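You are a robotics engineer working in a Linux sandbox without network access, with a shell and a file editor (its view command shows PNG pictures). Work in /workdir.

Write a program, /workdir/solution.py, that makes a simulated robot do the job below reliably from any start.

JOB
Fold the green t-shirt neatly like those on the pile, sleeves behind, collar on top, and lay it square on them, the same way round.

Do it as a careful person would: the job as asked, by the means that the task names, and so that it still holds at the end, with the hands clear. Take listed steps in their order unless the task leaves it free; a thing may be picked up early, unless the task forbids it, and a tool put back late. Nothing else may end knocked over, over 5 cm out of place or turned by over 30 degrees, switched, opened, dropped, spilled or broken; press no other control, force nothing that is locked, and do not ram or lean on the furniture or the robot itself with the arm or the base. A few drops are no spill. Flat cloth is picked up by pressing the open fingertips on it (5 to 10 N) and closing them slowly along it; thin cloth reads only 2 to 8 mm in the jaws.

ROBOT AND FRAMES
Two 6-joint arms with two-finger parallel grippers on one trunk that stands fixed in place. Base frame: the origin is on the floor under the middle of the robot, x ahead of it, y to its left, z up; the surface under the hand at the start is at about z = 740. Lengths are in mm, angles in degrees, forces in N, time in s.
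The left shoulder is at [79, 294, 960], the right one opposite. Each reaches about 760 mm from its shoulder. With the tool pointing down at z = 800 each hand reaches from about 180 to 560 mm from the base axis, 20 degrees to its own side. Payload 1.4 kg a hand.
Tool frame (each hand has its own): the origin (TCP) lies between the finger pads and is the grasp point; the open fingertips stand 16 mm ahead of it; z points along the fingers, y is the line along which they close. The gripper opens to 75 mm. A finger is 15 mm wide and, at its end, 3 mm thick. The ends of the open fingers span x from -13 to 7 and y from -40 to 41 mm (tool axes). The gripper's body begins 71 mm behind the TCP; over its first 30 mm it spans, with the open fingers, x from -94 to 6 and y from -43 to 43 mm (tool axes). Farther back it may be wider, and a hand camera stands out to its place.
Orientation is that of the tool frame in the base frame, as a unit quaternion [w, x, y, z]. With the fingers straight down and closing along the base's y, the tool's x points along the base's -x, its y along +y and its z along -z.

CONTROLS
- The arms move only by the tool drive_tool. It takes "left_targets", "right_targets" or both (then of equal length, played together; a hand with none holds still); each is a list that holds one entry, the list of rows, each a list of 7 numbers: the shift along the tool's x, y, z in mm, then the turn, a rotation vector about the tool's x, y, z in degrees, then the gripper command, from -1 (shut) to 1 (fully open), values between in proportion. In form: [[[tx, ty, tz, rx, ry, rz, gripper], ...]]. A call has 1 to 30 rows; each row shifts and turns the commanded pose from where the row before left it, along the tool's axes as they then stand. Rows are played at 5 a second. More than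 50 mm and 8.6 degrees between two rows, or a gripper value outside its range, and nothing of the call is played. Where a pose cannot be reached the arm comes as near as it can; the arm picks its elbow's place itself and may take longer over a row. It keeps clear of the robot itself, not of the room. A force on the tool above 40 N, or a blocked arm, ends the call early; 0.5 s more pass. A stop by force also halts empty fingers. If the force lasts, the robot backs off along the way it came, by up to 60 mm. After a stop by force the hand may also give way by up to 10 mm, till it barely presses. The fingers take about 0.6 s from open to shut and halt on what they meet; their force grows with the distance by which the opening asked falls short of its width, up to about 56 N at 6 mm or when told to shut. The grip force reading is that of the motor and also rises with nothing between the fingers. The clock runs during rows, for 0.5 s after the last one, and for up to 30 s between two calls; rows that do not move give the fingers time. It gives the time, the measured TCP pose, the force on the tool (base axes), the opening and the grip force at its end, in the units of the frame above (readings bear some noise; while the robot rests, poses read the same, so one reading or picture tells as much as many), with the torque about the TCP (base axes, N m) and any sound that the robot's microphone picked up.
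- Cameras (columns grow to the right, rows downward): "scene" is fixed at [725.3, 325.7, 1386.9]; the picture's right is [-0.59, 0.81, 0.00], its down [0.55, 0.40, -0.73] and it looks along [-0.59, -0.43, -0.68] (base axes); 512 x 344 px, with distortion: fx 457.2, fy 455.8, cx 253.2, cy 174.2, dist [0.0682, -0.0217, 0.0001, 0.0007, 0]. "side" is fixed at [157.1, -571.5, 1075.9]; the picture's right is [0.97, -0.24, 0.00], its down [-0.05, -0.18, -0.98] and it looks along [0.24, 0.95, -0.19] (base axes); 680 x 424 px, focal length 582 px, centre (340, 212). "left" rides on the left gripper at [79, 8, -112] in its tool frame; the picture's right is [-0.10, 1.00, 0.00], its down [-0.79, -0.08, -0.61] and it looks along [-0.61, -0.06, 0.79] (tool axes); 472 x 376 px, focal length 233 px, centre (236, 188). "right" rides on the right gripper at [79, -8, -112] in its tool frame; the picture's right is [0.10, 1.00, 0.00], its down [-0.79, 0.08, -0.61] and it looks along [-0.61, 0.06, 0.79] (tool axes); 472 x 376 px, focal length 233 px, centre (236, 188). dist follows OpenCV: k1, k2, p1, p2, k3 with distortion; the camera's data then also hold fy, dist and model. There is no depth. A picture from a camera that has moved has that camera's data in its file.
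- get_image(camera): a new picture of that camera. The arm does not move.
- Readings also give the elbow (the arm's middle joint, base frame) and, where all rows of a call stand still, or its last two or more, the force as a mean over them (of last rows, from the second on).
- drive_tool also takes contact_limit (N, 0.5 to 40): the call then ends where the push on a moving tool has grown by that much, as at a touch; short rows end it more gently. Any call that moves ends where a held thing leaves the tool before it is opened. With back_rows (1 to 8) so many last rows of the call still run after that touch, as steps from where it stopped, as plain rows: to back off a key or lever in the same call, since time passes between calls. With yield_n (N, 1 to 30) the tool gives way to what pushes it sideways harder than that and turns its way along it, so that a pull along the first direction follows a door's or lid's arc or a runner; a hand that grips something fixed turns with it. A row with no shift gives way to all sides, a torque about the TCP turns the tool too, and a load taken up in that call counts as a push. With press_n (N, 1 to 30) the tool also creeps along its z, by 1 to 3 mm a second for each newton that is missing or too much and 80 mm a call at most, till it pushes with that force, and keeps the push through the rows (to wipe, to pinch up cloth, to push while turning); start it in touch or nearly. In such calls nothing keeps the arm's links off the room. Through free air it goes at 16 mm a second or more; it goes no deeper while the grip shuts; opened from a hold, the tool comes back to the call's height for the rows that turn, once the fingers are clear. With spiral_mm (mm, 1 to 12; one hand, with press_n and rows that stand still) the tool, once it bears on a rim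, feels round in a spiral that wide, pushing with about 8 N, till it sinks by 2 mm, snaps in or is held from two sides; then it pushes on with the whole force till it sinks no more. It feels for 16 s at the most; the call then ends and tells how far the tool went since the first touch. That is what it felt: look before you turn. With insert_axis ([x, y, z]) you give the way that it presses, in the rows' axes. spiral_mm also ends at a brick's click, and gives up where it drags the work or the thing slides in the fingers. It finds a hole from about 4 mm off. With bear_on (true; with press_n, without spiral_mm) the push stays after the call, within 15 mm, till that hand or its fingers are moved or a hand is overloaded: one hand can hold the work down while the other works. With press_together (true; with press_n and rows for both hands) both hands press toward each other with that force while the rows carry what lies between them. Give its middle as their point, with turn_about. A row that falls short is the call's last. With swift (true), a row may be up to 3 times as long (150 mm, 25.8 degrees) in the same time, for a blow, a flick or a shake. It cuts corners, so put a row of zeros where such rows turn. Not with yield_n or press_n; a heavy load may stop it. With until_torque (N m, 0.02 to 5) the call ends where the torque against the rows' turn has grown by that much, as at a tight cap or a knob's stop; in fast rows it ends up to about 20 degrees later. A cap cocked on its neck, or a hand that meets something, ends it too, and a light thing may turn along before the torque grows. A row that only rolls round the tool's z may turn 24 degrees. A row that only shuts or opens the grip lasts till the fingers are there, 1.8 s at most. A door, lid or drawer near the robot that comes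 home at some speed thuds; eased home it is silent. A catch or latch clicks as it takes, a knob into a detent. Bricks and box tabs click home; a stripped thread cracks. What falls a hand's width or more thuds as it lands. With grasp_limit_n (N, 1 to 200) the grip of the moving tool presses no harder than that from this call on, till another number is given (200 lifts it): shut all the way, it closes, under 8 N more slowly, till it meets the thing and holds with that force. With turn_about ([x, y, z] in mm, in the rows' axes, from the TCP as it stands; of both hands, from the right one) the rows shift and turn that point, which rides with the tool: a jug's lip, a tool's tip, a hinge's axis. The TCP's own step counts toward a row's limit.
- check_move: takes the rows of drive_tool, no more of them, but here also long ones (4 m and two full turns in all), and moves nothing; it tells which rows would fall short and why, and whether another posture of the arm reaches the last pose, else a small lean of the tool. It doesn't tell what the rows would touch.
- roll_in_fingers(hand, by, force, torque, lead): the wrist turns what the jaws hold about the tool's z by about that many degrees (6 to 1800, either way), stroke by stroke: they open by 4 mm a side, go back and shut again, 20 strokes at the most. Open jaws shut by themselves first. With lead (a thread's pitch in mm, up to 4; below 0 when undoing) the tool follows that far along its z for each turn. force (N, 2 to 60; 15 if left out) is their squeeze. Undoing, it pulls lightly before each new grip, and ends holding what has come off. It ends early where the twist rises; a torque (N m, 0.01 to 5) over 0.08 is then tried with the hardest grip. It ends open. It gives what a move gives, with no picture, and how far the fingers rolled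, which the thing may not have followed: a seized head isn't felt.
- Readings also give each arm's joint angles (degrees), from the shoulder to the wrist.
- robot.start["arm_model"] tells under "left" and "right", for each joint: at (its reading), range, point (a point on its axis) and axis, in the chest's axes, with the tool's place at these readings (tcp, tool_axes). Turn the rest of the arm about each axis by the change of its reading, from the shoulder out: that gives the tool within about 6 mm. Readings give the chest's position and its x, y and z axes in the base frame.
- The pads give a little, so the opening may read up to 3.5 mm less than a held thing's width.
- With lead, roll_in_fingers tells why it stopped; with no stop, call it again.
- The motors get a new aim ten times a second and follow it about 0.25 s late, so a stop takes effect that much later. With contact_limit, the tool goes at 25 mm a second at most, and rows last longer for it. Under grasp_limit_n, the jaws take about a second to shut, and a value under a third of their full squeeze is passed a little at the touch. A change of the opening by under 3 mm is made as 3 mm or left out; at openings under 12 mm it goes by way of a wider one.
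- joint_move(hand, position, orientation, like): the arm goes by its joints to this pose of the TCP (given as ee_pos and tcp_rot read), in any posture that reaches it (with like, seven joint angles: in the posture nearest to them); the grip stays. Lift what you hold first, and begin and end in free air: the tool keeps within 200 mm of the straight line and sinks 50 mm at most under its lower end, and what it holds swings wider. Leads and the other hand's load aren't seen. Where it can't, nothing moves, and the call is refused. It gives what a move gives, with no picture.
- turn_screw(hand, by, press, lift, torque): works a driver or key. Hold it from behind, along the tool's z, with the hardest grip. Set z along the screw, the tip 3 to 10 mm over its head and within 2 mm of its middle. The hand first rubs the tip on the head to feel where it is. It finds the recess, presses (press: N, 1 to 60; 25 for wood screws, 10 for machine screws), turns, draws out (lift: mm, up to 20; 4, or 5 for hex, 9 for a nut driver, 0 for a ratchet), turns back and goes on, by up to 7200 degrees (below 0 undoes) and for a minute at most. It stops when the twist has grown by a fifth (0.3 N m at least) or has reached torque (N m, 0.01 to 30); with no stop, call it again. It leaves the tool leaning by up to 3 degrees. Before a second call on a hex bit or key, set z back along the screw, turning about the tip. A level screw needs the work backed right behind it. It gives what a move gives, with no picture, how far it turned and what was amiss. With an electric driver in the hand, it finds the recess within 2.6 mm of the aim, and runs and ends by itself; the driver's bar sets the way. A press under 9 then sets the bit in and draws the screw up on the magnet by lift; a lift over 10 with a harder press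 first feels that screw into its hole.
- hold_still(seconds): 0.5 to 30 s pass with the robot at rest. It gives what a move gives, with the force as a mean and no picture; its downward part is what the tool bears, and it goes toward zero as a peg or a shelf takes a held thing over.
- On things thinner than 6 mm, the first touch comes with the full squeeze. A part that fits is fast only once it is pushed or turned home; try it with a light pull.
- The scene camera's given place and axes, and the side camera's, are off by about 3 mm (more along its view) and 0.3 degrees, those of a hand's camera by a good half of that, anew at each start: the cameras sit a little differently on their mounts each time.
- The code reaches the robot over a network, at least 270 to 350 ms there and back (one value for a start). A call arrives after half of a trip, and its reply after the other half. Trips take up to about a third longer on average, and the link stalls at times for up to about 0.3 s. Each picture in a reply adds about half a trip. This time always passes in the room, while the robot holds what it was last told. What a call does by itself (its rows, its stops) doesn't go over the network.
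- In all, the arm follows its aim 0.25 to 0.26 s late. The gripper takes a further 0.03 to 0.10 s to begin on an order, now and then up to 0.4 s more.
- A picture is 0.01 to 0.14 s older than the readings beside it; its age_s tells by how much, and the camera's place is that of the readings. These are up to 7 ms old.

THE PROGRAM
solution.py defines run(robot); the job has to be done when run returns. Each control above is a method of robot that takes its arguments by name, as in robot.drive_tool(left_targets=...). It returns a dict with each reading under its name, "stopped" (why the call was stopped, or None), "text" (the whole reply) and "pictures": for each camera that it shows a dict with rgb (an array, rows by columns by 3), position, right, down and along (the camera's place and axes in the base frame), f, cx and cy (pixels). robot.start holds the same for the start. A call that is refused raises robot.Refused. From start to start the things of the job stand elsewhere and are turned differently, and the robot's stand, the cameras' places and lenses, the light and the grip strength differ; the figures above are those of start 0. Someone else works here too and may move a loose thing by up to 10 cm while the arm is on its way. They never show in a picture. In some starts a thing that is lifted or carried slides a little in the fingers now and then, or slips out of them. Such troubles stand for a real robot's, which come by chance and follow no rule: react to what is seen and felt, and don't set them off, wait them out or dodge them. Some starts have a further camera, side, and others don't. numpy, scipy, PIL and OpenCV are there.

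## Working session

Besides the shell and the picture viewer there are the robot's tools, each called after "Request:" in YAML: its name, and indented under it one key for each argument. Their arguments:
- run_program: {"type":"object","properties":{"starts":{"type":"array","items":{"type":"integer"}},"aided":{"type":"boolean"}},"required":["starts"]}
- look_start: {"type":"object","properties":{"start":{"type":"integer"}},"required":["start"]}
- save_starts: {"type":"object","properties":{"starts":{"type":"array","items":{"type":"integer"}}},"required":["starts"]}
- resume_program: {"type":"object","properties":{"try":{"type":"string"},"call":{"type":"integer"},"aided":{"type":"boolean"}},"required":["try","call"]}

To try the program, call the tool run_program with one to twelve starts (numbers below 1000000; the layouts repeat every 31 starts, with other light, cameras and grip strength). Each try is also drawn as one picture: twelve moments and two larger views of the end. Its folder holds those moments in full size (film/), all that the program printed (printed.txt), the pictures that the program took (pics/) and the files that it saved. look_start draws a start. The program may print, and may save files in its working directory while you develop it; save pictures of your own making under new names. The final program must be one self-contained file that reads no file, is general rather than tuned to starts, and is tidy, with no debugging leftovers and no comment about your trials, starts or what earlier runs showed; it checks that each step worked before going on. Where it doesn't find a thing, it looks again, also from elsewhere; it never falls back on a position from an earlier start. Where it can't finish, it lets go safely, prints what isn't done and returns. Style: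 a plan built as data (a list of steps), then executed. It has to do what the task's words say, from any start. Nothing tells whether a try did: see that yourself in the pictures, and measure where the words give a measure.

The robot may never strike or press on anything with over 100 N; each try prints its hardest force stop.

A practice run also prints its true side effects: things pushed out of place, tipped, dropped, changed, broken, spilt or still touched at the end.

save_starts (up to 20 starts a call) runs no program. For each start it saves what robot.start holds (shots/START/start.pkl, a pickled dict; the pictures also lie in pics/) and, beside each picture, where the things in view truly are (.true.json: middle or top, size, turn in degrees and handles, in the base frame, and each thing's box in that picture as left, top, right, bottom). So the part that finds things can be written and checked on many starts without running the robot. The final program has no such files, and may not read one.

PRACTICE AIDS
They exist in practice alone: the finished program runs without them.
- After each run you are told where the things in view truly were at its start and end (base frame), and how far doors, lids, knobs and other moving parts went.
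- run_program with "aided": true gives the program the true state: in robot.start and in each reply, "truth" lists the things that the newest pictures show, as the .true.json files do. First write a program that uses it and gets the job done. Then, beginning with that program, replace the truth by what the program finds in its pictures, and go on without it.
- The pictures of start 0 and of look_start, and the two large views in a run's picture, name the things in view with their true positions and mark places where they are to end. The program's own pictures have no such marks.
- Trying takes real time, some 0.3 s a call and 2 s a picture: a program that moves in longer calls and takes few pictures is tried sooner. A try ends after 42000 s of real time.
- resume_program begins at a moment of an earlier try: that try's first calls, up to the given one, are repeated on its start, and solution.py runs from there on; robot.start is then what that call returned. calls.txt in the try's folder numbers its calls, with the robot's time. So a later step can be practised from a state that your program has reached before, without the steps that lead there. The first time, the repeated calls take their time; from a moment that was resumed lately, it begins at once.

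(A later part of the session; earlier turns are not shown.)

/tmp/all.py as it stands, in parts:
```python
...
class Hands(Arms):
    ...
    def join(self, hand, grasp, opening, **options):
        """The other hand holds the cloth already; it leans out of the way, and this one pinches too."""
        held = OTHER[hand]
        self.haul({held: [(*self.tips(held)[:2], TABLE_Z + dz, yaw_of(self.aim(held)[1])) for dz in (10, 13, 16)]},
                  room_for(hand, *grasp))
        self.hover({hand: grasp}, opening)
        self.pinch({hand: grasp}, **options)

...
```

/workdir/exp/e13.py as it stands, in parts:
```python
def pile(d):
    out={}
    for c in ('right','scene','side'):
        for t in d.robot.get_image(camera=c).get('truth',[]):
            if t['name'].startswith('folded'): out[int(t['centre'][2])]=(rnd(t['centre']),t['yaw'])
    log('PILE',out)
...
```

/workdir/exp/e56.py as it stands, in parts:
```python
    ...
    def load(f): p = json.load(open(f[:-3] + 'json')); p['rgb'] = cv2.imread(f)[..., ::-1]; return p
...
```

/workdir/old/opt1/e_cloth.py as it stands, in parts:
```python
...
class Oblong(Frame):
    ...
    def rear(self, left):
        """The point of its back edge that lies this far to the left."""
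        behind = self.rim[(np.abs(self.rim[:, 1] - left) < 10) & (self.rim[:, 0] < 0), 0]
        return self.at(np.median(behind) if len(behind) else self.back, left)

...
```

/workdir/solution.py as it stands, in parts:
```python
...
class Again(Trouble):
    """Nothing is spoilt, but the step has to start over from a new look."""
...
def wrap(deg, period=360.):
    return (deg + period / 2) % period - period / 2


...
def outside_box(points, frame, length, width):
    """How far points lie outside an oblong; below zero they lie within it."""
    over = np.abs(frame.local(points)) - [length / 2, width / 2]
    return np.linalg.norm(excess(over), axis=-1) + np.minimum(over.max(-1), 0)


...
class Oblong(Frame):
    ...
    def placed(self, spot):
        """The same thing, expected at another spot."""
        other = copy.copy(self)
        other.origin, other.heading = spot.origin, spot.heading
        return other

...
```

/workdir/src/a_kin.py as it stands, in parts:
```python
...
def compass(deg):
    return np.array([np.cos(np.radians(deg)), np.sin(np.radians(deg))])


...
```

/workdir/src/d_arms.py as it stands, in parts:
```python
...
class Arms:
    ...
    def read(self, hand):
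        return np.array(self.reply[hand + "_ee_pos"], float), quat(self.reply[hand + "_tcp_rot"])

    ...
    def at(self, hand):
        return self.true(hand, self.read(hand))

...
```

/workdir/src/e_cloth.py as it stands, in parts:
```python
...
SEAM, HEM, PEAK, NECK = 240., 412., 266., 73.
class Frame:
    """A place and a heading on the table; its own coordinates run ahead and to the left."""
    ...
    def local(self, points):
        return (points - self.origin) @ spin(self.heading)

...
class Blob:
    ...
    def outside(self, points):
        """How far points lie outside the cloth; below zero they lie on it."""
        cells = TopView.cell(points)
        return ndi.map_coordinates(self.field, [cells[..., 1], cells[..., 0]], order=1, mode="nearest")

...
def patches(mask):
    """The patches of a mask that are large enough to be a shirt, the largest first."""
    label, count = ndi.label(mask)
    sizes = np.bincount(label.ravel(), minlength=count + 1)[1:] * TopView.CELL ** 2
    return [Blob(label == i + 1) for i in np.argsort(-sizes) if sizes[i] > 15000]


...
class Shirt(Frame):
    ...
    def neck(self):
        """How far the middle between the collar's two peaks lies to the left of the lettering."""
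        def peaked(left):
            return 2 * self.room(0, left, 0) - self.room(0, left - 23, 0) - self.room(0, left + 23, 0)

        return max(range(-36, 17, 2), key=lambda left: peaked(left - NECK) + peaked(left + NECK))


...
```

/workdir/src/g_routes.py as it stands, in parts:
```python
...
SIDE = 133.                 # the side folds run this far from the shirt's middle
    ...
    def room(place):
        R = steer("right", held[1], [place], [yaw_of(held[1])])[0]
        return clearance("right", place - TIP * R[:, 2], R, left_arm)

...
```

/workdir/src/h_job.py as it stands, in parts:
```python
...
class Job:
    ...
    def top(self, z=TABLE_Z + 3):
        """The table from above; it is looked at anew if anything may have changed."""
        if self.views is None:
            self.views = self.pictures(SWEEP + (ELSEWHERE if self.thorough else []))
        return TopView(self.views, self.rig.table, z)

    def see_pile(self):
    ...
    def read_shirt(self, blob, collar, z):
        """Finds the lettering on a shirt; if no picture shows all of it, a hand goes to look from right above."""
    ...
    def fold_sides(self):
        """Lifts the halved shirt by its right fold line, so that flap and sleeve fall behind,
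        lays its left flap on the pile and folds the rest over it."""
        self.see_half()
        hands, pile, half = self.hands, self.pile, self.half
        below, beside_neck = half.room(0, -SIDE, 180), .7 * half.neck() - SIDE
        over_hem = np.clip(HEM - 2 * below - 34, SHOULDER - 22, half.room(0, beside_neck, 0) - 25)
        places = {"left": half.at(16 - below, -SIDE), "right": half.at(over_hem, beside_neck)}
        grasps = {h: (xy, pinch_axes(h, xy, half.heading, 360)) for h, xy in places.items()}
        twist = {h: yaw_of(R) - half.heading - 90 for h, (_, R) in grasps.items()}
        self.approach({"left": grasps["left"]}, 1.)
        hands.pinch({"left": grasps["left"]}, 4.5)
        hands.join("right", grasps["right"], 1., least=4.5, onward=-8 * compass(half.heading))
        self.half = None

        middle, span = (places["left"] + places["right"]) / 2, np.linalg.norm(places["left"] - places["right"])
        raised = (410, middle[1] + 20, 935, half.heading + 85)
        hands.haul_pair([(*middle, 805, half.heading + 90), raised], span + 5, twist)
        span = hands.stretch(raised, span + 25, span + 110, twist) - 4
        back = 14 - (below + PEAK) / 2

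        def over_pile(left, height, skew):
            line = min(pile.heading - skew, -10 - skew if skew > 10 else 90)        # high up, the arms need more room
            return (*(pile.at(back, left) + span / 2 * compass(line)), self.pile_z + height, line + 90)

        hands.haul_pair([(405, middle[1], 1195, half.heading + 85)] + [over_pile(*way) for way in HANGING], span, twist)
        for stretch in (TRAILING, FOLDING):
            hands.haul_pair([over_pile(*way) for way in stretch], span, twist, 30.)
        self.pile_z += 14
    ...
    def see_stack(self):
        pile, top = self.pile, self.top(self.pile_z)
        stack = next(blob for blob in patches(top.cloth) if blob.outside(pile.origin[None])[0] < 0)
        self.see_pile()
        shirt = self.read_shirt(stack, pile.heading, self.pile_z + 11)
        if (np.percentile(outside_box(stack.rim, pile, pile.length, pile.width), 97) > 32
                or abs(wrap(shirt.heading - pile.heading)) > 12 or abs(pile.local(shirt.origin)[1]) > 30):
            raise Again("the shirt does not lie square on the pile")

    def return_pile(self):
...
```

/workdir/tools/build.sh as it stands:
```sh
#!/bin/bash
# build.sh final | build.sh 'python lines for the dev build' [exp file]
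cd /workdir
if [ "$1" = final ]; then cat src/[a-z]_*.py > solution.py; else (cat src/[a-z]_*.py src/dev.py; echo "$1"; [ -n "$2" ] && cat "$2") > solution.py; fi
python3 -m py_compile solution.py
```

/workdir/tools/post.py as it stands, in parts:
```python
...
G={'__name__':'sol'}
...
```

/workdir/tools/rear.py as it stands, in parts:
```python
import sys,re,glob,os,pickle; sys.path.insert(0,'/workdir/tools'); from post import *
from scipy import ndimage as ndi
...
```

```bash
cd /workdir && cat src/f_hands.py src/g_routes.py && cat tools/fin2.py && cat exp/e56.py
```

```text
# ---------------------------------------------------------------- handling cloth

PARKED = [-25, 5, 75, 84, 90, 60]
FULL_REACH = 668.           # from a shoulder, for a hand that may lean as it likes
NEAREST_X = 240.            # a hand keeps this far ahead of the trunk
HELD_GAP = 1.2              # the jaws read more than this on cloth
FINGERTIPS = np.array([(x, y, 0.) for x in (-13, 7) for y in (-30, 30)])


def tips_at(xy, z, R, grip=None):
    """The waypoint that puts the fingertips at a place."""
    return np.array([*xy, z]) - TIP * R[:, 2], R, grip


def pinch_axes(hand, xy, yaw, period=180., other=None):
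    """Axes that close along the table, as near to yaw and as upright as reach and the other arm allow."""
    out = heading(xy - shoulder(hand)[:2])
    first = out - 110 + (yaw - out + 110) % 5
    y, lean = (a.ravel() for a in np.meshgrid(first + np.arange(0, 220, 5.), np.arange(-30, 51, 5.)))
    R = np.array([tool(*c) for c in zip(y, lean)])
    ease = np.min([slack(hand, np.array([*xy, TABLE_Z + dz]) - TIP * R[:, :, 2], R) for dz in (-3, 45)], 0)
    cost = np.abs(wrap(y - yaw, period)) + .7 * np.abs(lean) + .15 * np.abs(y - out) + 8 * np.clip(4 - ease, 0, None)
    if other is not None:
        cost += crowding(clearance(hand, np.array([*xy, TABLE_Z]) - TIP * R[:, :, 2], R, other))
    if ease.max() < 0:
        raise Trouble("the cloth is out of the %s hand's reach" % hand)
    return R[np.where(ease < 0, np.inf, cost).argmin()]


def touching(R):
    """The height of the fingertips as they meet cloth on the table."""
    return TABLE_Z + 3 - min(FINGERTIPS @ R[2])


def pressing(hand, xy):
    """How much deeper a hand aims to press on it; the farther an arm is stretched, the softer it is."""
    return np.clip((reach(hand, xy) / 100) ** 2, 8, 15)


def room_for(hand, xy, R):
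    """The space that an arm takes as it comes down on a place and presses on it."""
    back = unit(shoulder(hand)[:2] - xy) - compass(yaw_of(R))
    return np.vstack([skeleton(hand, *tips_at(xy + short * back, TABLE_Z + dz, R)[:2])
                      for short, dz in ((10, -20), (0, 55), (0, 110))])


class Hands(Arms):
    """Pinching, carrying and laying down."""

    def holds(self, hand):
        return self.grip[hand] < -.9 and HELD_GAP < self.gap(hand) < 20

    def tips(self, hand):
        p, R = self.at(hand)
        return p + TIP * R[:, 2]

    def must(self, done):
        if not done and self.reply["stopped"]:
            raise Trouble("a move was stopped: %s" % self.reply["stopped"])
        if not done and self.short > 60:
            raise Trouble("an arm fell short of its goal")

    def park(self, *hands):
        self.must(self.posture({h: PARKED for h in hands}))

    def hover(self, grasps, opening, z=TABLE_Z + 105):
        """grasps: for each hand the place and the axes that it is to come down with."""
        goals = {}
        for h, (xy, R) in grasps.items():
            p, out = tips_at(xy, z, R)[0], heading(xy - shoulder(h)[:2])
            if slack(h, p, R) < 3:
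                R = steer(h, R, [np.r_[xy, z]], [out + wrap(yaw_of(R) - out)])[0]
            goals[h] = ik(h, *self.command(h, *tips_at(xy, z, R)[:2]))[0]
        self.must(self.posture(goals, opening))

    def pinch(self, grasps, least=HELD_GAP, onward=(0., 0.)):
        """Presses the open fingertips on the cloth and closes them along it.
        If the jaws then read less than least, they try again, a step onward."""
        opening = {h: self.grip[h] for h in grasps}
        touch = {h: touching(R) for h, (_, R) in grasps.items()}
        self.slant.update({h: -np.degrees(np.arcsin(R[2, 0])) for h, (_, R) in grasps.items()})
        self.must(self.move({h: [tips_at(xy, touch[h] + dz, R) for dz in (40, 9)] for h, (xy, R) in grasps.items()}))
        grasps = {h: (xy + .8 * np.clip(xy - self.tips(h)[:2], -10, 10), R) for h, (xy, R) in grasps.items()}
        for attempt in range(3):
            ways = {}
            for h, (xy, R) in grasps.items():
                z = touch[h] - pressing(h, xy) * (1 + attempt / 4)
                ways[h] = [tips_at(xy, step, R) for step in np.linspace(touch[h] + 9, z, 4)[1:]]
                for k, share in enumerate(np.minimum(np.arange(1, 9) / 7, 1)):
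                    grip = opening[h] - share * (1 + opening[h])
                    ways[h].append(tips_at(xy, z, R @ turn(UP, .25 * (-1) ** k), grip))
            self.move(ways)
            enough = least if attempt < 2 else HELD_GAP
            grasps = {h: g for h, g in grasps.items() if not (self.holds(h) and self.gap(h) > enough)}
            if not grasps:
                return
            self.must(self.move({h: [tips_at(xy, touch[h] + dz, R, opening[h]) for dz in (-3, 0, 3, 9)]
                                 for h, (xy, R) in grasps.items()}))
            grasps = {h: (xy + onward, R) for h, (xy, R) in grasps.items()}
        raise Again("the fingers did not get hold of the cloth")

    def wipe(self, grasps, goals):
        """Presses the open fingertips on the cloth and slides it along the table."""
        down, along, up = {}, {}, {}
        for h, (xy, R) in grasps.items():
            last = pinch_axes(h, np.array(goals[h]), yaw_of(R), 360)
            down[h] = [tips_at(xy, touching(R) + dz, R) for dz in (40, 9, 3, -3, -pressing(h, xy))]
            along[h] = [tips_at(goals[h], touching(last) - pressing(h, goals[h]), last)]
            up[h] = [tips_at(goals[h], touching(last) + dz, last) for dz in (10, 70)]
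        self.must(self.move(down) and self.move(along, 22.) and self.move(up))

    def stroke(self, hand, start, end, z, R):
        """Draws the open fingertips along a level line, so high that they touch only what stands up."""
        self.hover({hand: (start, R)}, 1., z + 75)
        self.must(self.move({hand: [tips_at(start, z + dz, R) for dz in (22, 2)]}, 25.))
        self.must(self.move({hand: [tips_at(end, z + dz, R) for dz in (0, 65)]}, 20.))

    def push(self, hand, opening, way, clear_z):
        """Sets the fingers down beside the pile's left edge and pushes it along a way, just clear of the table."""
        def beside(k, out, up):
            spot, tips, R = way[k]
            return tips_at(tips[:2] + out * compass(spot.heading + 90), tips[2] + up, R, opening)

        self.park(OTHER[hand])
        self.hover({hand: (way[0][1][:2] + 55 * compass(way[0][0].heading + 90), way[0][2])}, opening, clear_z)
        lift = 5.
        self.must(self.move({hand: [beside(0, 55, up) for up in (50, 22, 10, lift)]}))
        for k, out in [(0, 26), (0, 0), *((k, 0) for k in range(2, len(way) - 1, 2)), (-1, 0)]:
            if not self.move({hand: [beside(k, out, lift)]}, 15.):
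                break
            lift = max(lift + np.clip(way[k][1][2] - self.tips(hand)[2], -7, 6), -10)
        self.must(self.move({hand: [beside(0, 30, 22)]}, 30.))
        self.must(self.carry({hand: [(*self.tips(hand)[:2], clear_z)]}))

    def haul(self, tracks, avoid=None, step=45.):
        """Carries cloth along the tracks and checks that it is still held."""
        done = self.carry(tracks, step, avoid=avoid)
        if not all(self.holds(h) for h in tracks):
            raise Again("the cloth slipped out of the fingers")
        self.must(done)

    def join(self, hand, grasp, opening, **options):
        """The other hand holds the cloth already; it leans out of the way, and this one pinches too."""
        held = OTHER[hand]
        self.haul({held: [(*self.tips(held)[:2], TABLE_Z + dz, yaw_of(self.aim(held)[1])) for dz in (10, 13, 16)]},
                  room_for(hand, *grasp))
        self.hover({hand: grasp}, opening)
        self.pinch({hand: grasp}, **options)

    def haul_pair(self, way, span, twist, step=45.):
        """way: for the middle between the hands x, y, z and, unless zero, the heading;
        twist: each hand's yaw against the heading."""
        way = [(*w, 0)[:4] for w in way]
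        self.haul({h: [(*Frame((x, y), deg).at(0, SIGN[h] * span / 2), z, deg + twist[h]) for x, y, z, deg in way]
                   for h in HANDS}, step=step)

    def span(self):
        return float(np.linalg.norm(self.tips("left") - self.tips("right")))

    def stretch(self, middle, span, longest, twist):
        """Draws the hands apart until the cloth between them is taut; returns its length."""
        for span in np.arange(span, longest, 22.):
            if span - self.span() < 0:
                continue
            self.haul_pair([middle], span, twist)
            if span - self.span() > 24:
                return self.span()
        raise Trouble("the hands do not hold the two ends of one edge")

    def release(self, *hands, opening=-.2):
        self.must(self.move({h: [(self.aim(h)[0] + UP * dz, self.aim(h)[1], opening) for dz in (1.5, 3, 6, 70)]
                             for h in hands}))

    def lay_down(self, low):
        """Lowers what is held onto the middle of the table, unless it is this low already, and lets it go.
        If two hands cannot get there together, one lets go first."""
        holding = [h for h in HANDS if self.holds(h)]
        while holding:
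            middle = np.mean([self.tips(h) for h in holding], axis=0)
            over = {h: self.tips(h) + np.clip(middle, (400, 0, 0), (520, 200, np.inf)) - middle for h in holding}
            if middle[2] < low or self.carry({h: [p, (*p[:2], TABLE_Z + 35)] for h, p in over.items()}):
                return self.release(*holding)
            hand = holding.pop()
            self.release(hand)
            self.park(hand)


# ---------------------------------------------------------------- planning where things go

PINCH_REACH = 635.          # as far from its shoulder as a hand pinches well
CREASE = -89.               # the cross fold runs this far from the lettering
SIDE = 133.                 # the side folds run this far from the shirt's middle
SHOULDER = 188.             # there, this far above the lettering, the hem lies under the shoulder
TRAIL = 350.                # a dragged heap swings round a point this far behind the fingers
TUG = 90.                   # dragged this far, the sleeve that is bunched at its tip opens out
GYRATION = 120.             # the radius at which a sliding pile bears on the table
VEER = 6.                   # the giving fingers drag a pushed pile toward its collar by this angle
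PUSH_Z = TABLE_Z + 4.5      # this low, the fingertips meet the pile's lowest shirt below its rounded edge
# Ways to set the fingers against the pile's left edge, clear of the shirt on top: the hand; its yaw, lean and
# the lean's direction against the pile's heading; its opening. Shut fingers may lean sideways and so reach farther.
PUSHERS = [("right", 90, 15, -90, 1.), ("left", -90, 46, -90, 1.),
           ("right", 0, 30, -35, -1.), ("right", 0, 42, -22, -1.), ("left", 0, 40, -65, -1.)]


def plan_drag(heap, pile, near_edge, least=TUG):
    """By what to drag the heap's tip so that its shoulder comes within the right hand's reach, and where that ends."""
    points = np.vstack([heap.tip, heap.shoulder, heap.hem, heap.rim[::12]]) - heap.tip

    def dragged(shift):
        axis = heap.axis
        for _ in range(8):
            axis -= np.degrees(compass(axis + 90) @ shift / 8 / TRAIL)
        return heap.tip + shift + points @ spin(axis - heap.axis).T

    def cost(shift):
        tip, shoulder_at, hem, *rim = dragged(shift)
        return (np.linalg.norm(shift) / 8 + excess(least - np.linalg.norm(shift))
                + excess(reach("right", shoulder_at) - PINCH_REACH + 35)
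                + 2 * excess(max(NEAREST_X + 5, near_edge + 15) - hem[0])
                + 3 * excess(max(NEAREST_X + 15, near_edge + 30) - tip[0])
                + 5 * excess(25 - outside_box(np.array(rim), pile, pile.length, pile.width).min()))

    best = min((far * compass(heap.axis + off) for far in range(0, 281, 10) for off in range(130, 196, 5)), key=cost)
    return best, dragged(best)[1]


def plan_aside(held, heap, grasp):
    """Where the right hand takes the heap's shoulder, so that the left hand has room for its grasp."""
    def room(place):
        R = steer("right", held[1], [place], [yaw_of(held[1])])[0]
        return clearance("right", place - TIP * R[:, 2], R, left_arm)

    left_arm = np.vstack([skeleton("left", *tips_at(grasp[0], TABLE_Z + dz, grasp[1])[:2]) for dz in (0, 105, 160)])
    places = [np.r_[held[0][:2] + far * compass(heap.axis - 160), 935] for far in range(95, 350, 25)]
    return next((place for place in places if room(place) > ARMS_APART + 15), places[-1])


def pushed(pose, ahead, length):
    """Where a pile (x, y, heading) gets to if it is pushed square to its left edge, so far ahead of its middle."""
    bend = -np.degrees(ahead * length / GYRATION ** 2)
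    way = length * np.sinc(bend / 360) * compass(pose[2] + bend / 2 - 90 + VEER)
    return pose[0] + way[0], pose[1] + way[1], pose[2] + bend


def astray(pose, home):
    return np.hypot(np.hypot(pose[0] - home.origin[0], pose[1] - home.origin[1]), 1.2 * (pose[2] - home.heading))


def rate_pushes(pile, home):
    """For each place on the pile's left edge: what is left to wish for after a push there and, if need be, a second one
    elsewhere; the place; and the first push's length. The best come first."""
    first, second, length = np.meshgrid(*2 * [np.arange(-120, 121, 10.)], np.arange(4, 250, 4.), indexing="ij")
    cost = astray(pushed(pushed((*pile.origin, pile.heading), first, length), second, length), home)
    cost += 5 * (first != second) + (first ** 2 + second ** 2) * length / 1.2e5
    best = [(i, *np.unravel_index(c.argmin(), c.shape)) for i, c in enumerate(cost)]
    return sorted((cost[k], first[k], length[k] * (1 + (first[k] == second[k]))) for k in best)


def way_of_push(pile, width, ahead, length):
    """The hand that gets farthest with a push, its opening, and along the way the pile's poses
    with the place and axes of the fingertips; None if no hand gets far enough."""
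    options = []
    for hand, yaw, lean, toward, opening in PUSHERS:
        way = []
        for x, y, deg in (pushed((*pile.origin, pile.heading), ahead, far) for far in np.linspace(0, length, 9)):
            spot, R = Frame((x, y), deg), tool(deg + yaw, lean, deg + toward)
            ease = min(slack(hand, *tips_at(spot.at(ahead, width / 2 + out), TABLE_Z + up, R)[:2])
                       for out, up in ((0, 8), (55, 8), (55, 58))[:1 if way else 3])
            if ease < 2:
                break
            lowest = min(FINGERTIPS * [1, opening > 0, 0] @ R[2])
            way.append((spot, np.r_[spot.at(ahead, width / 2), PUSH_Z - lowest], R))
        options.append((max(len(way) - 1, 0) * (1 if opening > 0 else .55), hand, opening, way))
    _, hand, opening, way = max(options, key=lambda option: option[0])
    if way and np.linalg.norm(way[-1][0].origin - pile.origin) > min(35, .8 * length):
        return hand, opening, way
    return None


def plan_push(pile, home):
    """The next push that brings the pile nearer home, if there is one."""
    off = astray((*pile.origin, pile.heading), home)
    pushes = (way_of_push(pile, home.width, ahead, min(length, 120, max(70, .6 * off)))
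              for cost, ahead, length in rate_pushes(pile, home) if cost < off - 8)
    return next(filter(None, pushes), None)


def halved_at(spot, near_edge):
    """Where the middle of the cross fold is to lie, beside a pile at this spot."""
    sleeve = Frame(spot.at(0, 195), min(spot.heading - 6, -21))
    x = max(near_edge + 41, NEAREST_X + 16)
    return Frame(sleeve.at((x - sleeve.at(0, SEAM - SIDE)[0]) / compass(sleeve.heading)[0], SEAM), sleeve.heading)


def awkwardness(spot, pile, table):
    """How badly a spot suits the pile: it and the shirt beside it have to lie on the table, within the hands' reach."""
    corner, half = spot.at(-165, -120), halved_at(spot, table[0])
    return (2 * excess(reach("left", corner) - PINCH_REACH) + 3 * excess(NEAREST_X + 15 - corner[0])
            + 2 * excess(reach("right", half.at(SHOULDER - CREASE, -SIDE)) - PINCH_REACH + 15)
            + excess(table[0] - 10 - spot.box(pile.length, pile.width)[:, 0].min())
            + .4 * excess(half.at(0, SEAM - 70)[1] - table[3]) + abs(spot.heading + 10))


def plan_staging(home, table):
    """A spot that suits the pile, from which it can be pushed back home."""
    spots = [Frame((x, y), deg) for x in range(400, 521, 10) for y in range(-250, -99, 10) for deg in (-14, -10, -6)]
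    costs = np.array([awkwardness(spot, home, table) for spot in spots])
    best = min(np.argsort(costs)[:200], key=lambda k: costs[k] + rate_pushes(spots[k], home)[0][0])
    return spots[best]
"""after post.py: outline of the bare pile and of the stack in the bare pile's frame; sheets v/a.png (after fold) and v/b.png (end)"""
import sys,re,glob,cv2,numpy as np
from scipy import ndimage as ndi
def rot(a): c,s=np.cos(np.radians(a)),np.sin(np.radians(a)); return np.array([[c,-s],[s,c]])
A=[[],[]];T=[[],[]]
for d in sys.argv[1:]:
    L=re.findall(r'(\d+) c\d+ (\w+) pile \[(\d+), (-?\d+)\] (\S+) L(\d+) W(\d+)',open(d+'/post.txt').read()); k=next((i for i,m in enumerate(L) if m[1]=='stack'),len(L)-1)
    m=L[k-1]; o=np.array([int(m[2]),int(m[3])]); h=float(m[4])
    for j,m in enumerate((L[k-1],L[k])):
        c=np.load(d+'/top%02d_%s.npz'%(int(m[0]),m[1]))['cloth']
        def ext(a,l,da,dl):
            t=np.arange(260.); P=o+np.c_[a+da*t,l+dl*t]@rot(h).T; v=ndi.map_coordinates(c*1.,[(960-P[:,0])/2,(760-P[:,1])/2],order=1); return int(np.argmax(v<.5))
        r=[[ext(a,0,0,s_) for a in(-150,-100,-30,40,110)] for s_ in(1,-1)]+[[ext(0,l,-1,0) for l in(110,0,-110)],[max(ext(0,l,1,0) for l in R) for R in (range(110,135,4),range(40,105,3),range(-105,-40,3),range(-135,-110,4))]]
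        A[j].append(sum(r,[]))
    e=(np.array(A[1][-1])-A[0][-1]).tolist(); a,b=L[0],L[-1]
    print(d[-3:],'L',e[:5],'R',e[5:10],'rear',e[10:13],'front',e[13:],'| home',int(b[2])-int(a[2]),int(b[3])-int(a[3]),round(float(b[4])-float(a[4])),'size %sx%s'%b[5:7],'pushes',len(L)-k-1)
    for j,m in enumerate((L[k],L[-1])):
        r,c=int((960-int(m[2]))/2),int((760-int(m[3]))/2); im=np.pad(cv2.imread(d+'/top%02d_%s.png'%(int(m[0]),m[1])),((0,20),(0,60),(0,0)))[r-115:r+115,c-110:c+110]
        im=cv2.resize(im,None,fx=1.5,fy=1.5,interpolation=cv2.INTER_CUBIC); cv2.putText(im,d[-3:],(4,16),0,.55,(0,255,255),2); T[j].append(im)
print('bare',np.round(np.mean(A[0],0)).astype(int).tolist()); D=np.array(A[1])-A[0]; print('mean',D.mean(0).round().astype(int).tolist()); print('sd  ',D.std(0).round().astype(int).tolist())
for j,n in enumerate('ab'):
    t=T[j]+[0*T[j][0]]*(-len(T[j])%4); cv2.imwrite('/workdir/v/%s.png'%n,np.vstack([np.hstack(t[i:i+4]) for i in range(0,len(t),4)]))

def restore(robot):
    import json
    d = '/workdir/runs/052_start%d' % START
    def load(f): p = json.load(open(f[:-3] + 'json')); p['rgb'] = cv2.imread(f)[..., ::-1]; return p
    F = sorted(glob.glob(d + '/pics/*.png'))[4:]; C = lambda f: f[:-4].split('_')[-1]
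    job = Job.__new__(Job); rig = job.rig = Rig(pickle.load(open('/workdir/shots/%d/start.pkl' % START, 'rb'))); rig.x = np.load(d + '/rigx.npy')
    calls = [int(l.split()[0]) for l in open(d + '/calls.txt') if 'get_image' in l]; k = calls.index(RESUME) + 1
    job.hands = Hands(robot, rig); job.hands.sent = {h: fk(h, np.array(SWEEP[-1][h], float)) for h in HANDS}
    job.thorough, job.half, job.pile, job.pile_z = False, None, None, 779.
    job.views = [rig.view(C(f), load(f)) for f in F[20:30]]; job.home = job.see_pile(); job.staging = Frame((490, -190), -10); job.pile = job.home.placed(job.staging)
    job.views = [rig.view(C(f), load(f)) for f in F[k - 10:k]]; job.pile_z = 776.
    _calls[0], _n[0] = RESUME, 7; robot.clock = robot.start['clock']; return job, 7
RESUME = 205
```

```bash
cd /workdir && cat > /tmp/reg.py <<'E'
import glob,pickle,numpy as np
D=[(f,pickle.load(open(f,'rb'))) for f in sorted(glob.glob('runs/*/rear.pkl'))]
dev=np.array([f[5:8]!='052' for f,_ in D])*1.
g=lambda k:np.array([r[k] for _,r in D],float)
B,N,O,T,P,H,F=g('back'),g('neck'),g('over'),g('text'),g('pile'),g('half'),g('front')
feats={'below':B[:,0],'skew':B[:,2]-B[:,0],'bulge':B[:,1]-(B[:,0]+B[:,2])/2,'neck':N,'px':P[:,0],'py':P[:,1],'ph':P[:,2],'half':H,'fr0':F[:,0],'fr1':F[:,1]}
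print({k:(round(v.mean(),1),round(v.std(),1)) for k,v in feats.items()})
def fit(y,names):
    X=np.c_[np.ones(len(y)),dev,np.array([feats[n]-feats[n].mean() for n in names]).T.reshape(len(y),-1)]
    c,*_=np.linalg.lstsq(X,y,rcond=None); r=y-X@c; Hh=np.diag(X@np.linalg.pinv(X)); s=np.sqrt((r**2).sum()/(len(y)-X.shape[1])); se=s*np.sqrt(np.diag(np.linalg.inv(X.T@X)))
    return ' '.join('%s %.2f±%.2f'%z for z in zip(['c','dev']+names,c,se))+' loo %.1f'%np.sqrt(np.mean((r/(1-Hh))**2))
for n,y in [('rearL',O[:,0]),('rearM',O[:,1]),('rearR',O[:,2]),('frontL',O[:,3]),('peakL',O[:,4]),('peakR',O[:,5]),('frontR',O[:,6]),('Rrear',O[:,7]),('Rfront',O[:,8]),('text',T[:,0]),('texth',T[:,2])]:
    print('==',n)
    for names in ([],['skew'],['skew','neck'],['skew','neck','px'],['skew','neck','px','py','below']): print('   ',fit(y,names))
E
python3 /tmp/reg.py
```

```text
{'below': (np.float64(98.2), np.float64(3.9)), 'skew': (np.float64(-8.2), np.float64(6.8)), 'bulge': (np.float64(2.0), np.float64(1.7)), 'neck': (np.float64(-10.6), np.float64(7.1)), 'px': (np.float64(460.7), np.float64(22.9)), 'py': (np.float64(-198.2), np.float64(16.9)), 'ph': (np.float64(-10.6), np.float64(3.3)), 'half': (np.float64(-21.3), np.float64(1.0)), 'fr0': (np.float64(233.3), np.float64(5.7)), 'fr1': (np.float64(241.8), np.float64(4.9))}
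== rearL
    c 17.50±3.29 dev -7.19±4.35 loo 11.9
    c 16.46±2.90 dev -5.36±3.86 skew 0.83±0.28 loo 10.4
    c 17.40±2.81 dev -7.01±3.78 skew 0.78±0.27 neck -0.48±0.26 loo 10.1
    c 17.57±2.77 dev -7.31±3.73 skew 0.78±0.26 neck -0.53±0.26 px 0.10±0.08 loo 10.0
    c 17.41±2.72 dev -7.03±3.70 skew 0.84±0.28 neck -0.53±0.25 px 0.06±0.08 py -0.18±0.11 below 0.56±0.50 loo 11.3
== rearM
    c 8.00±2.21 dev -11.38±2.92 loo 8.0
    c 7.41±2.04 dev -10.34±2.72 skew 0.47±0.20 loo 7.3
    c 7.86±2.06 dev -11.13±2.77 skew 0.45±0.20 neck -0.23±0.19 loo 7.4
    c 8.04±1.94 dev -11.44±2.62 skew 0.45±0.19 neck -0.28±0.18 px 0.11±0.05 loo 7.0
    c 8.07±1.92 dev -11.50±2.61 skew 0.45±0.20 neck -0.28±0.18 px 0.08±0.06 py -0.13±0.08 below 0.25±0.35 loo 7.9
== rearR
    c 5.25±1.70 dev -11.88±2.25 loo 6.1
    c 4.97±1.69 dev -11.39±2.24 skew 0.22±0.16 loo 6.1
    c 5.15±1.74 dev -11.69±2.34 skew 0.21±0.17 neck -0.09±0.16 loo 6.2
    c 5.29±1.65 dev -11.95±2.22 skew 0.21±0.16 neck -0.13±0.15 px 0.09±0.05 loo 5.9
    c 5.29±1.74 dev -11.95±2.37 skew 0.21±0.18 neck -0.13±0.16 px 0.08±0.05 py -0.03±0.07 below 0.07±0.32 loo 6.8
== frontL
    c 5.75±2.68 dev -17.00±3.55 loo 9.7
    c 6.25±2.63 dev -17.88±3.49 skew -0.40±0.25 loo 9.6
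    c 6.00±2.71 dev -17.43±3.65 skew -0.39±0.26 neck 0.13±0.25 loo 10.1
    c 5.78±2.59 dev -17.05±3.49 skew -0.39±0.25 neck 0.19±0.24 px -0.13±0.07 loo 9.6
    c 5.08±2.60 dev -15.82±3.54 skew -0.21±0.27 neck 0.18±0.24 px -0.14±0.08 py 0.04±0.10 below 0.69±0.48 loo 10.1
== peakL
    c -0.00±2.20 dev -16.44±2.91 loo 8.0
    c 0.22±2.23 dev -16.83±2.97 skew -0.18±0.22 loo 8.1
    c 0.10±2.31 dev -16.61±3.11 skew -0.17±0.22 neck 0.06±0.21 loo 8.5
    c -0.06±2.26 dev -16.33±3.04 skew -0.17±0.21 neck 0.11±0.21 px -0.10±0.06 loo 8.3
    c -0.62±2.27 dev -15.36±3.08 skew -0.03±0.23 neck 0.10±0.21 px -0.09±0.07 py 0.09±0.09 below 0.41±0.41 loo 8.4
== peakR
    c 5.08±2.06 dev -18.77±2.73 loo 7.4
    c 5.39±2.06 dev -19.30±2.74 skew -0.24±0.20 loo 7.5
    c 5.55±2.13 dev -19.58±2.86 skew -0.25±0.20 neck -0.08±0.20 loo 7.8
    c 5.30±1.88 dev -19.16±2.54 skew -0.25±0.18 neck -0.01±0.18 px -0.15±0.05 loo 6.9
    c 4.81±1.90 dev -18.30±2.58 skew -0.12±0.20 neck -0.02±0.17 px -0.16±0.06 py 0.02±0.08 below 0.50±0.35 loo 7.0
== frontR
    c 2.17±2.07 dev -13.79±2.74 loo 7.4
    c 2.26±2.12 dev -13.95±2.83 skew -0.07±0.20 loo 7.7
    c 2.12±2.20 dev -13.70±2.96 skew -0.06±0.21 neck 0.07±0.20 loo 8.0
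    c 1.85±1.90 dev -13.24±2.56 skew -0.06±0.18 neck 0.15±0.18 px -0.16±0.05 loo 7.1
    c 1.93±2.02 dev -13.38±2.74 skew -0.08±0.21 neck 0.15±0.19 px -0.16±0.06 py 0.00±0.08 below -0.09±0.37 loo 7.6
== Rrear
    c 8.08±1.53 dev -1.08±2.03 loo 5.5
    c 7.71±1.45 dev -0.43±1.93 skew 0.30±0.14 loo 5.2
    c 7.70±1.50 dev -0.40±2.02 skew 0.30±0.14 neck 0.01±0.14 loo 5.4
    c 7.73±1.53 dev -0.46±2.06 skew 0.30±0.15 neck -0.00±0.14 px 0.02±0.04 loo 5.6
    c 8.12±1.55 dev -1.14±2.10 skew 0.20±0.16 neck 0.00±0.14 px 0.02±0.05 py -0.02±0.06 below -0.38±0.28 loo 6.0
== Rfront
    c 1.75±1.79 dev -1.19±2.37 loo 6.4
    c 1.46±1.78 dev -0.68±2.36 skew 0.23±0.17 loo 6.4
    c 1.58±1.84 dev -0.89±2.48 skew 0.22±0.18 neck -0.06±0.17 loo 6.6
    c 1.58±1.88 dev -0.90±2.53 skew 0.22±0.18 neck -0.06±0.18 px 0.00±0.05 loo 6.9
    c 1.84±1.97 dev -1.35±2.68 skew 0.16±0.20 neck -0.06±0.18 px 0.01±0.06 py 0.00±0.08 below -0.29±0.36 loo 7.7
== text
    c -85.73±2.01 dev 0.82±2.66 loo 7.3
    c -85.37±1.97 dev 0.18±2.63 skew -0.29±0.19 loo 7.4
    c -85.84±1.98 dev 1.02±2.66 skew -0.26±0.19 neck 0.24±0.18 loo 7.5
    c -85.91±2.00 dev 1.13±2.69 skew -0.26±0.19 neck 0.26±0.19 px -0.04±0.06 loo 7.6
    c -86.58±1.94 dev 2.30±2.64 skew -0.10±0.20 neck 0.25±0.18 px -0.04±0.06 py 0.07±0.08 below 0.58±0.35 loo 7.9
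== texth
    c 2.56±0.50 dev 0.59±0.66 loo 1.8
    c 2.61±0.50 dev 0.50±0.67 skew -0.04±0.05 loo 1.9
    c 2.79±0.48 dev 0.19±0.65 skew -0.05±0.05 neck -0.09±0.04 loo 1.8
    c 2.78±0.49 dev 0.21±0.66 skew -0.05±0.05 neck -0.09±0.05 px -0.01±0.01 loo 1.9
    c 2.82±0.52 dev 0.14±0.70 skew -0.06±0.05 neck -0.09±0.05 px -0.01±0.02 py 0.00±0.02 below -0.04±0.09 loo 2.1
```

```bash
cd /workdir && python3 tools/fin2.py runs/052*
```

```text
775 L [0, 0, 0, 0, -2] R [-2, 6, 4, 2, -2] rear [15, 2, 4] front [21, 10, 12, 6] | home 17 7 1 size 359x284 pushes 3
776 L [0, 132, 4, 6, 2] R [2, 0, 2, 0, 2] rear [3, -3, 0] front [23, 13, 10, 9] | home 13 15 -4 size 355x285 pushes 3
777 L [1, -1, 0, 2, 4] R [12, 4, 10, 6, -2] rear [46, 25, 14] front [-6, -6, 2, 0] | home -9 -3 -3 size 364x288 pushes 3
778 L [-2, -4, 4, 6, 9] R [-1, 4, 0, 0, -6] rear [5, 7, 7] front [6, -5, 5, -3] | home 3 2 -2 size 355x279 pushes 3
779 L [-2, 134, -2, 1, 0] R [3, 2, 6, 6, 2] rear [12, 2, -5] front [10, 6, 13, 2] | home 17 6 -4 size 354x285 pushes 3
780 L [0, 0, -3, -2, 0] R [14, 16, 11, 6, 0] rear [35, 20, 13] front [-6, -8, -6, 0] | home -6 -2 5 size 356x294 pushes 5
781 L [-2, -4, -3, -2, -2] R [6, 10, 2, -2, 0] rear [9, 6, 7] front [10, 1, 6, 5] | home 4 0 3 size 354x289 pushes 5
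783 L [2, 1, 6, 8, 6] R [0, 12, 14, 12, 6] rear [17, 0, -2] front [-5, -3, 10, 8] | home -12 -10 4 size 352x291 pushes 4
784 L [-3, 137, 6, 6, 7] R [4, 8, 6, 5, 3] rear [-4, -6, -1] front [27, 20, 14, 10] | home 17 6 -6 size 363x291 pushes 4
785 L [-2, -2, 0, -1, -2] R [10, 16, 10, 7, 4] rear [21, 16, 6] front [-8, -6, -4, -7] | home -1 -3 -3 size 346x314 pushes 4
786 L [-1, -2, 0, 0, 0] R [11, 21, 17, 14, 10] rear [17, 8, 10] front [-3, -8, 1, 5] | home 16 -5 1 size 347x309 pushes 4
787 L [-4, 2, 7, 9, 10] R [4, 8, 10, 8, 2] rear [29, 18, 8] front [-3, -8, -4, -8] | home -6 -7 1 size 350x289 pushes 3
bare [139, 105, 137, 138, 139, 144, 142, 140, 140, 138, 172, 175, 173, 150, 171, 175, 157]
mean [-1, 33, 2, 3, 3, 5, 9, 8, 5, 2, 17, 8, 5, 6, 0, 5, 2]
sd   [2, 59, 3, 4, 4, 5, 6, 5, 5, 4, 14, 9, 6, 12, 9, 7, 6]
```

View /workdir/v/a.png

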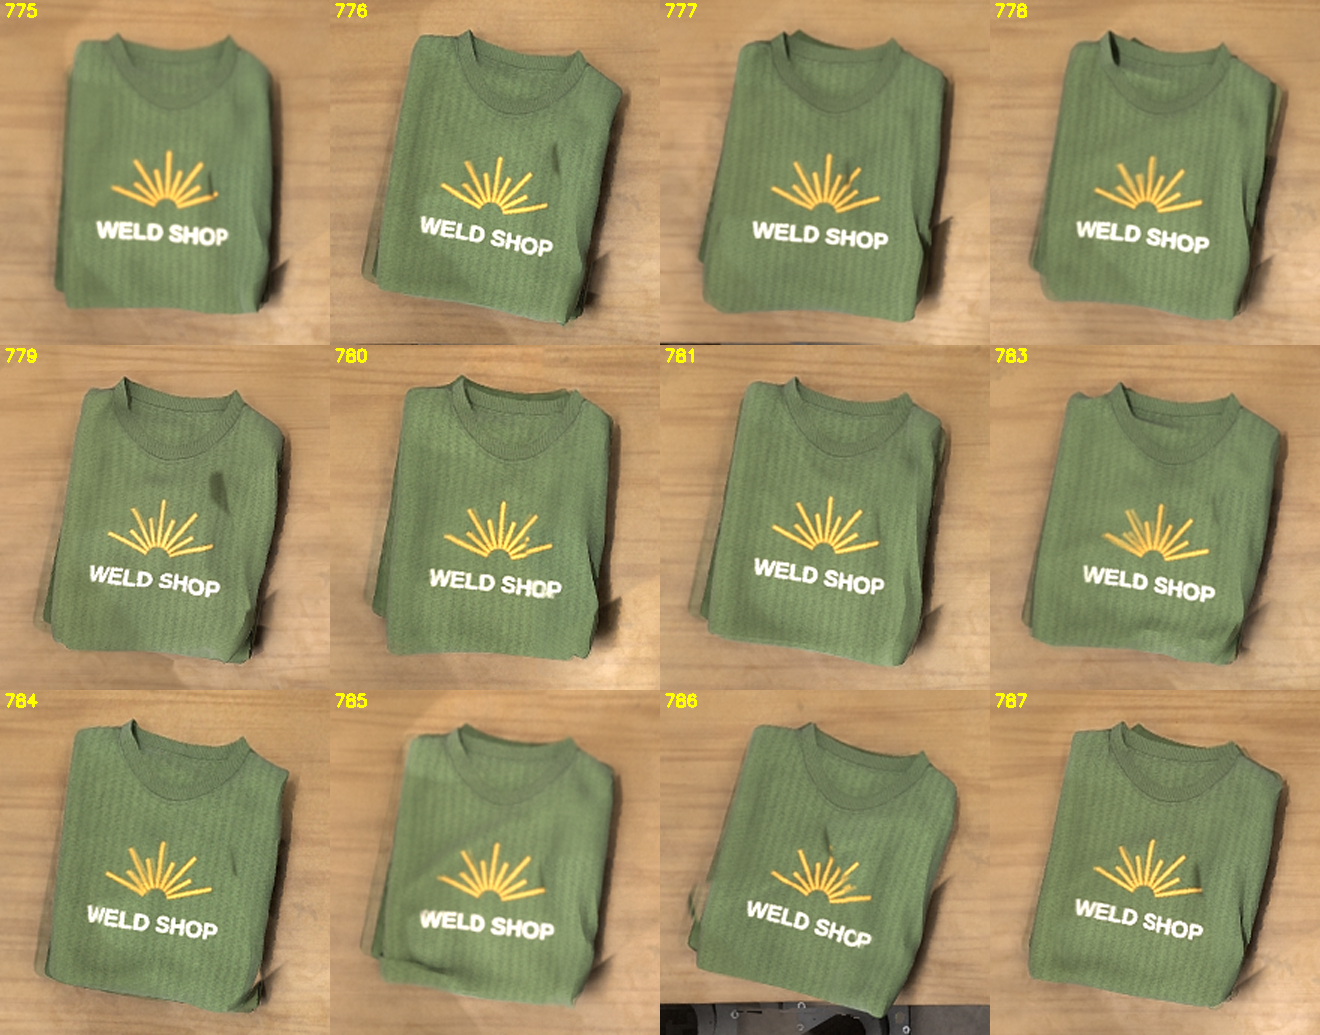

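```bash
cd /workdir && cat > /tmp/ed.py <<'E'
import sys; sys.path.insert(0,'tools'); from sub import sub
sub('src/h_job.py',
('''        below, beside_neck = half.room(0, -SIDE, 180), .7 * half.neck() - SIDE
''','''        below, below_left = (half.room(0, left, 180) for left in (-SIDE, SIDE))
        beside_neck = .7 * half.neck() - SIDE
'''),
('''        back = 14 - (below + PEAK) / 2
''','''        # The shirt lands shorter the farther the arms reach; a slanting cross fold or grasp sets its left side back.
        back = 16 - (below + PEAK) / 2 + (pile.origin[0] - 460) / 9
        lead = np.clip(8 + .5 * (below_left - below) - .3 * half.neck(), -4, 22)
'''),
('''            return (*(pile.at(back, left) + span / 2 * compass(line)), self.pile_z + height, line + 90)
''','''            rear_hand = pile.at(back + lead * min(height / 280, 1), left)
            return (*(rear_hand + span / 2 * compass(line)), self.pile_z + height, line + 90)
'''))
sub('src/g_routes.py',('CREASE = -89. ','CREASE = -87. '),('SHOULDER = 188. ','SHOULDER = 190. '))
E
python3 /tmp/ed.py; cat tools/post.py; cat > /tmp/st.py <<'E'
import sys,re,glob; sys.path.insert(0,'/workdir/tools'); from post import *
globals().update({k:G[k] for k in 'Frame TopView patches find_pile outside_box footprint'.split()})
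for d in sorted(glob.glob('runs/052*')):
    L=re.findall(r'(\d+) c\d+ (\w+) pile \[(\d+), (-?\d+)\] (\S+) L(\d+) W(\d+)',open(d+'/post.txt').read()); k=next(i for i,m in enumerate(L) if m[1]=='stack')
    a,b=L[k-1],L[k]; F=Frame((int(b[2]),int(b[3])),float(b[4])); c=np.load(d+'/top%02d_stack.npz'%int(b[0]))['cloth']
    s=next(x for x in patches(c) if x.outside(F.origin[None])[0]<0)
    print(d[-3:],a[5:],b[5:],[np.ptp(np.percentile(F.local(s.rim),[p,100-p],axis=0),axis=0).round()-[int(a[5]),int(a[6])] for p in (0,1,3)])
E
python3 /tmp/st.py
```

```text
"""post.py run dirs : rebuilds the rig and paints every sweep of a run of the final build (topNN_x.png/.npz)"""
import sys,os,glob,json,pickle,re,numpy as np,cv2
G={'__name__':'sol'}
src=''.join(open(f).read() for f in sorted(glob.glob('/workdir/src/[a-z]_*.py')))
dev=open('/workdir/src/dev.py').read(); src+='\n'+dev[dev.index('def paint'):dev.index('_pictures = Job')]
exec(src,G)
def load(f):
    p=json.load(open(f[:-3]+'json')); p['rgb']=cv2.imread(f)[...,::-1]; return p
def open_run(d):
    F=sorted(glob.glob(d+'/pics/*.png'),key=lambda f:int(os.path.basename(f).split('_')[0])); N=lambda f:int(os.path.basename(f).split('_')[0]); C=lambda f:os.path.basename(f)[:-4].split('_')[1]
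    F=[f for f in F if N(f)>0]
    calls=[int(l.split()[0]) for l in open(d+'/calls.txt') if 'get_image' in l]
    k=d.rstrip('/').split('start')[-1]; st=pickle.load(open('/workdir/shots/%s/start.pkl'%(k if os.path.exists('/workdir/shots/'+k) else 0),'rb')); rig=G['Rig'](st); rig.wood.clear()
    for h in G['HANDS']: G['View'](h,load(d+'/pics/000_%s.png'%h),rig.wood)
    if os.path.exists(d+'/rigx.npy'): rig.x=np.load(d+'/rigx.npy')
    else:
        V=[rig.view(C(f),load(f)) for f in F[:31]]; rig.fit(V); np.save(d+'/rigx.npy',rig.x)
    names=''.join(C(f)[0] for f in F); sweeps=[]; i=20
    while i<len(F):
        if names[i:i+10]=='rrlrlrlrlr' and calls[i+1]-calls[i]<=3: sweeps.append(list(range(i,i+10))); i+=10
        else: i+=1
    return rig,[(calls[s[0]],(lambda s=s:[rig.view(C(F[k]),load(F[k])) for k in s])) for s in sweeps]
if __name__=='__main__':
    for d in sys.argv[1:]:
        rig,S=open_run(d); last=None; out=[]
        for n,(c,get) in enumerate(S):
            V=get(); t=G['TopView'](V,rig.table,779); P=G['patches'](t.cloth); z=793 if sum(p.area for p in P)<130000 else 779
            if z>779: t=G['TopView'](V,rig.table,z)
            tag='stack' if z>779 else 'x'
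            cv2.imwrite(d+'/top%02d_%s.png'%(n,tag),G['paint'](V,z if z>779 or n>3 else 743)); np.savez_compressed(d+'/top%02d_%s'%(n,tag),cloth=t.cloth)
            try:
                o=G['find_pile'](t.cloth,None); out.append('%d c%d %s pile [%d, %d] %.0f L%.0f W%.0f neck%.0f fill%.2f'%(n,c,tag,*o.origin,o.heading,o.length,o.width,o.neck,o.fill))
            except Exception as e: out.append('%d c%d %s %r'%(n,c,tag,e))
        open(d+'/post.txt','w').write('\n'.join(out)+'\n')
775 ('344', '275') ('361', '276') [array([22., 11.]), array([19.,  9.]), array([14.,  8.])]
776 ('345', '278') ('356', '279') [array([17., 10.]), array([13.,  8.]), array([8., 6.])]
777 ('344', '279') ('365', '286') [array([47., 19.]), array([42., 17.]), array([34., 15.])]
778 ('345', '277') ('355', '279') [array([24.,  8.]), array([19.,  7.]), array([10.,  6.])]
779 ('343', '273') ('353', '277') [array([32., 13.]), array([27., 11.]), array([18., 10.])]
780 ('347', '277') ('358', '285') [array([28., 22.]), array([27., 20.]), array([21., 17.])]
781 ('344', '276') ('355', '276') [array([17., 15.]), array([13., 13.]), array([ 8., 11.])]
783 ('344', '273') ('349', '290') [array([28., 24.]), array([24., 23.]), array([14., 21.])]
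784 ('345', '279') ('357', '286') [array([24., 13.]), array([20., 12.]), array([13., 10.])]
785 ('344', '275') ('354', '284') [array([15., 20.]), array([11., 18.]), array([ 7., 16.])]
786 ('344', '273') ('348', '289') [array([16., 24.]), array([12., 22.]), array([ 5., 20.])]
787 ('341', '271') ('352', '285') [array([23., 20.]), array([18., 19.]), array([12., 18.])]
```

```bash
cd /workdir && cat > /tmp/ed.py <<'E'
import sys; sys.path.insert(0,'tools'); from sub import sub
sub('src/h_job.py',
('''        pile, top = self.pile, self.top(self.pile_z)
        stack = next(blob for blob in patches(top.cloth) if blob.outside(pile.origin[None])[0] < 0)
        self.see_pile()
        shirt = self.read_shirt(stack, pile.heading, self.pile_z + 11)
        if (np.percentile(outside_box(stack.rim, pile, pile.length, pile.width), 97) > 32
                or abs(wrap(shirt.heading - pile.heading)) > 12 or abs(pile.local(shirt.origin)[1]) > 30):
            raise Again("the shirt does not lie square on the pile")
''','''        pile = self.pile = self.pile.placed(self.see_pile())
        stack = min(patches(self.top(self.pile_z).cloth), key=lambda blob: blob.outside(pile.origin[None])[0])
        shirt = self.read_shirt(stack, pile.heading, self.pile_z + 11)
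        grown = np.ptp(np.percentile(pile.local(stack.rim), [3, 97], axis=0), axis=0) - [pile.length, pile.width]
        if grown.max() > 28 or abs(wrap(shirt.heading - pile.heading)) > 12 or abs(pile.local(shirt.origin)[1]) > 30:
            raise Again("the shirt does not lie square on the pile")
'''))
E
python3 /tmp/ed.py; tools/build.sh ''; python3 tools/dry.py 13 17 22 2>&1 | tail -30; tools/build.sh final; awk 'length>120' solution.py
```

```text
13 sim 382 awake 103 cpu 9 [] staging [450, -180] -10.0;  ; ;  home [-14, -22] 5
17 sim 425 awake 104 cpu 9 [] staging [480, -190] -10.0;  ; ;  home [-10, -20] 6
22 sim 421 awake 103 cpu 8 [] staging [450, -180] -10.0;  ; ;  home [-16, -9] 4
```

```bash
cd /workdir && cp solution.py old/final057.py
```

```text
(no output)
```

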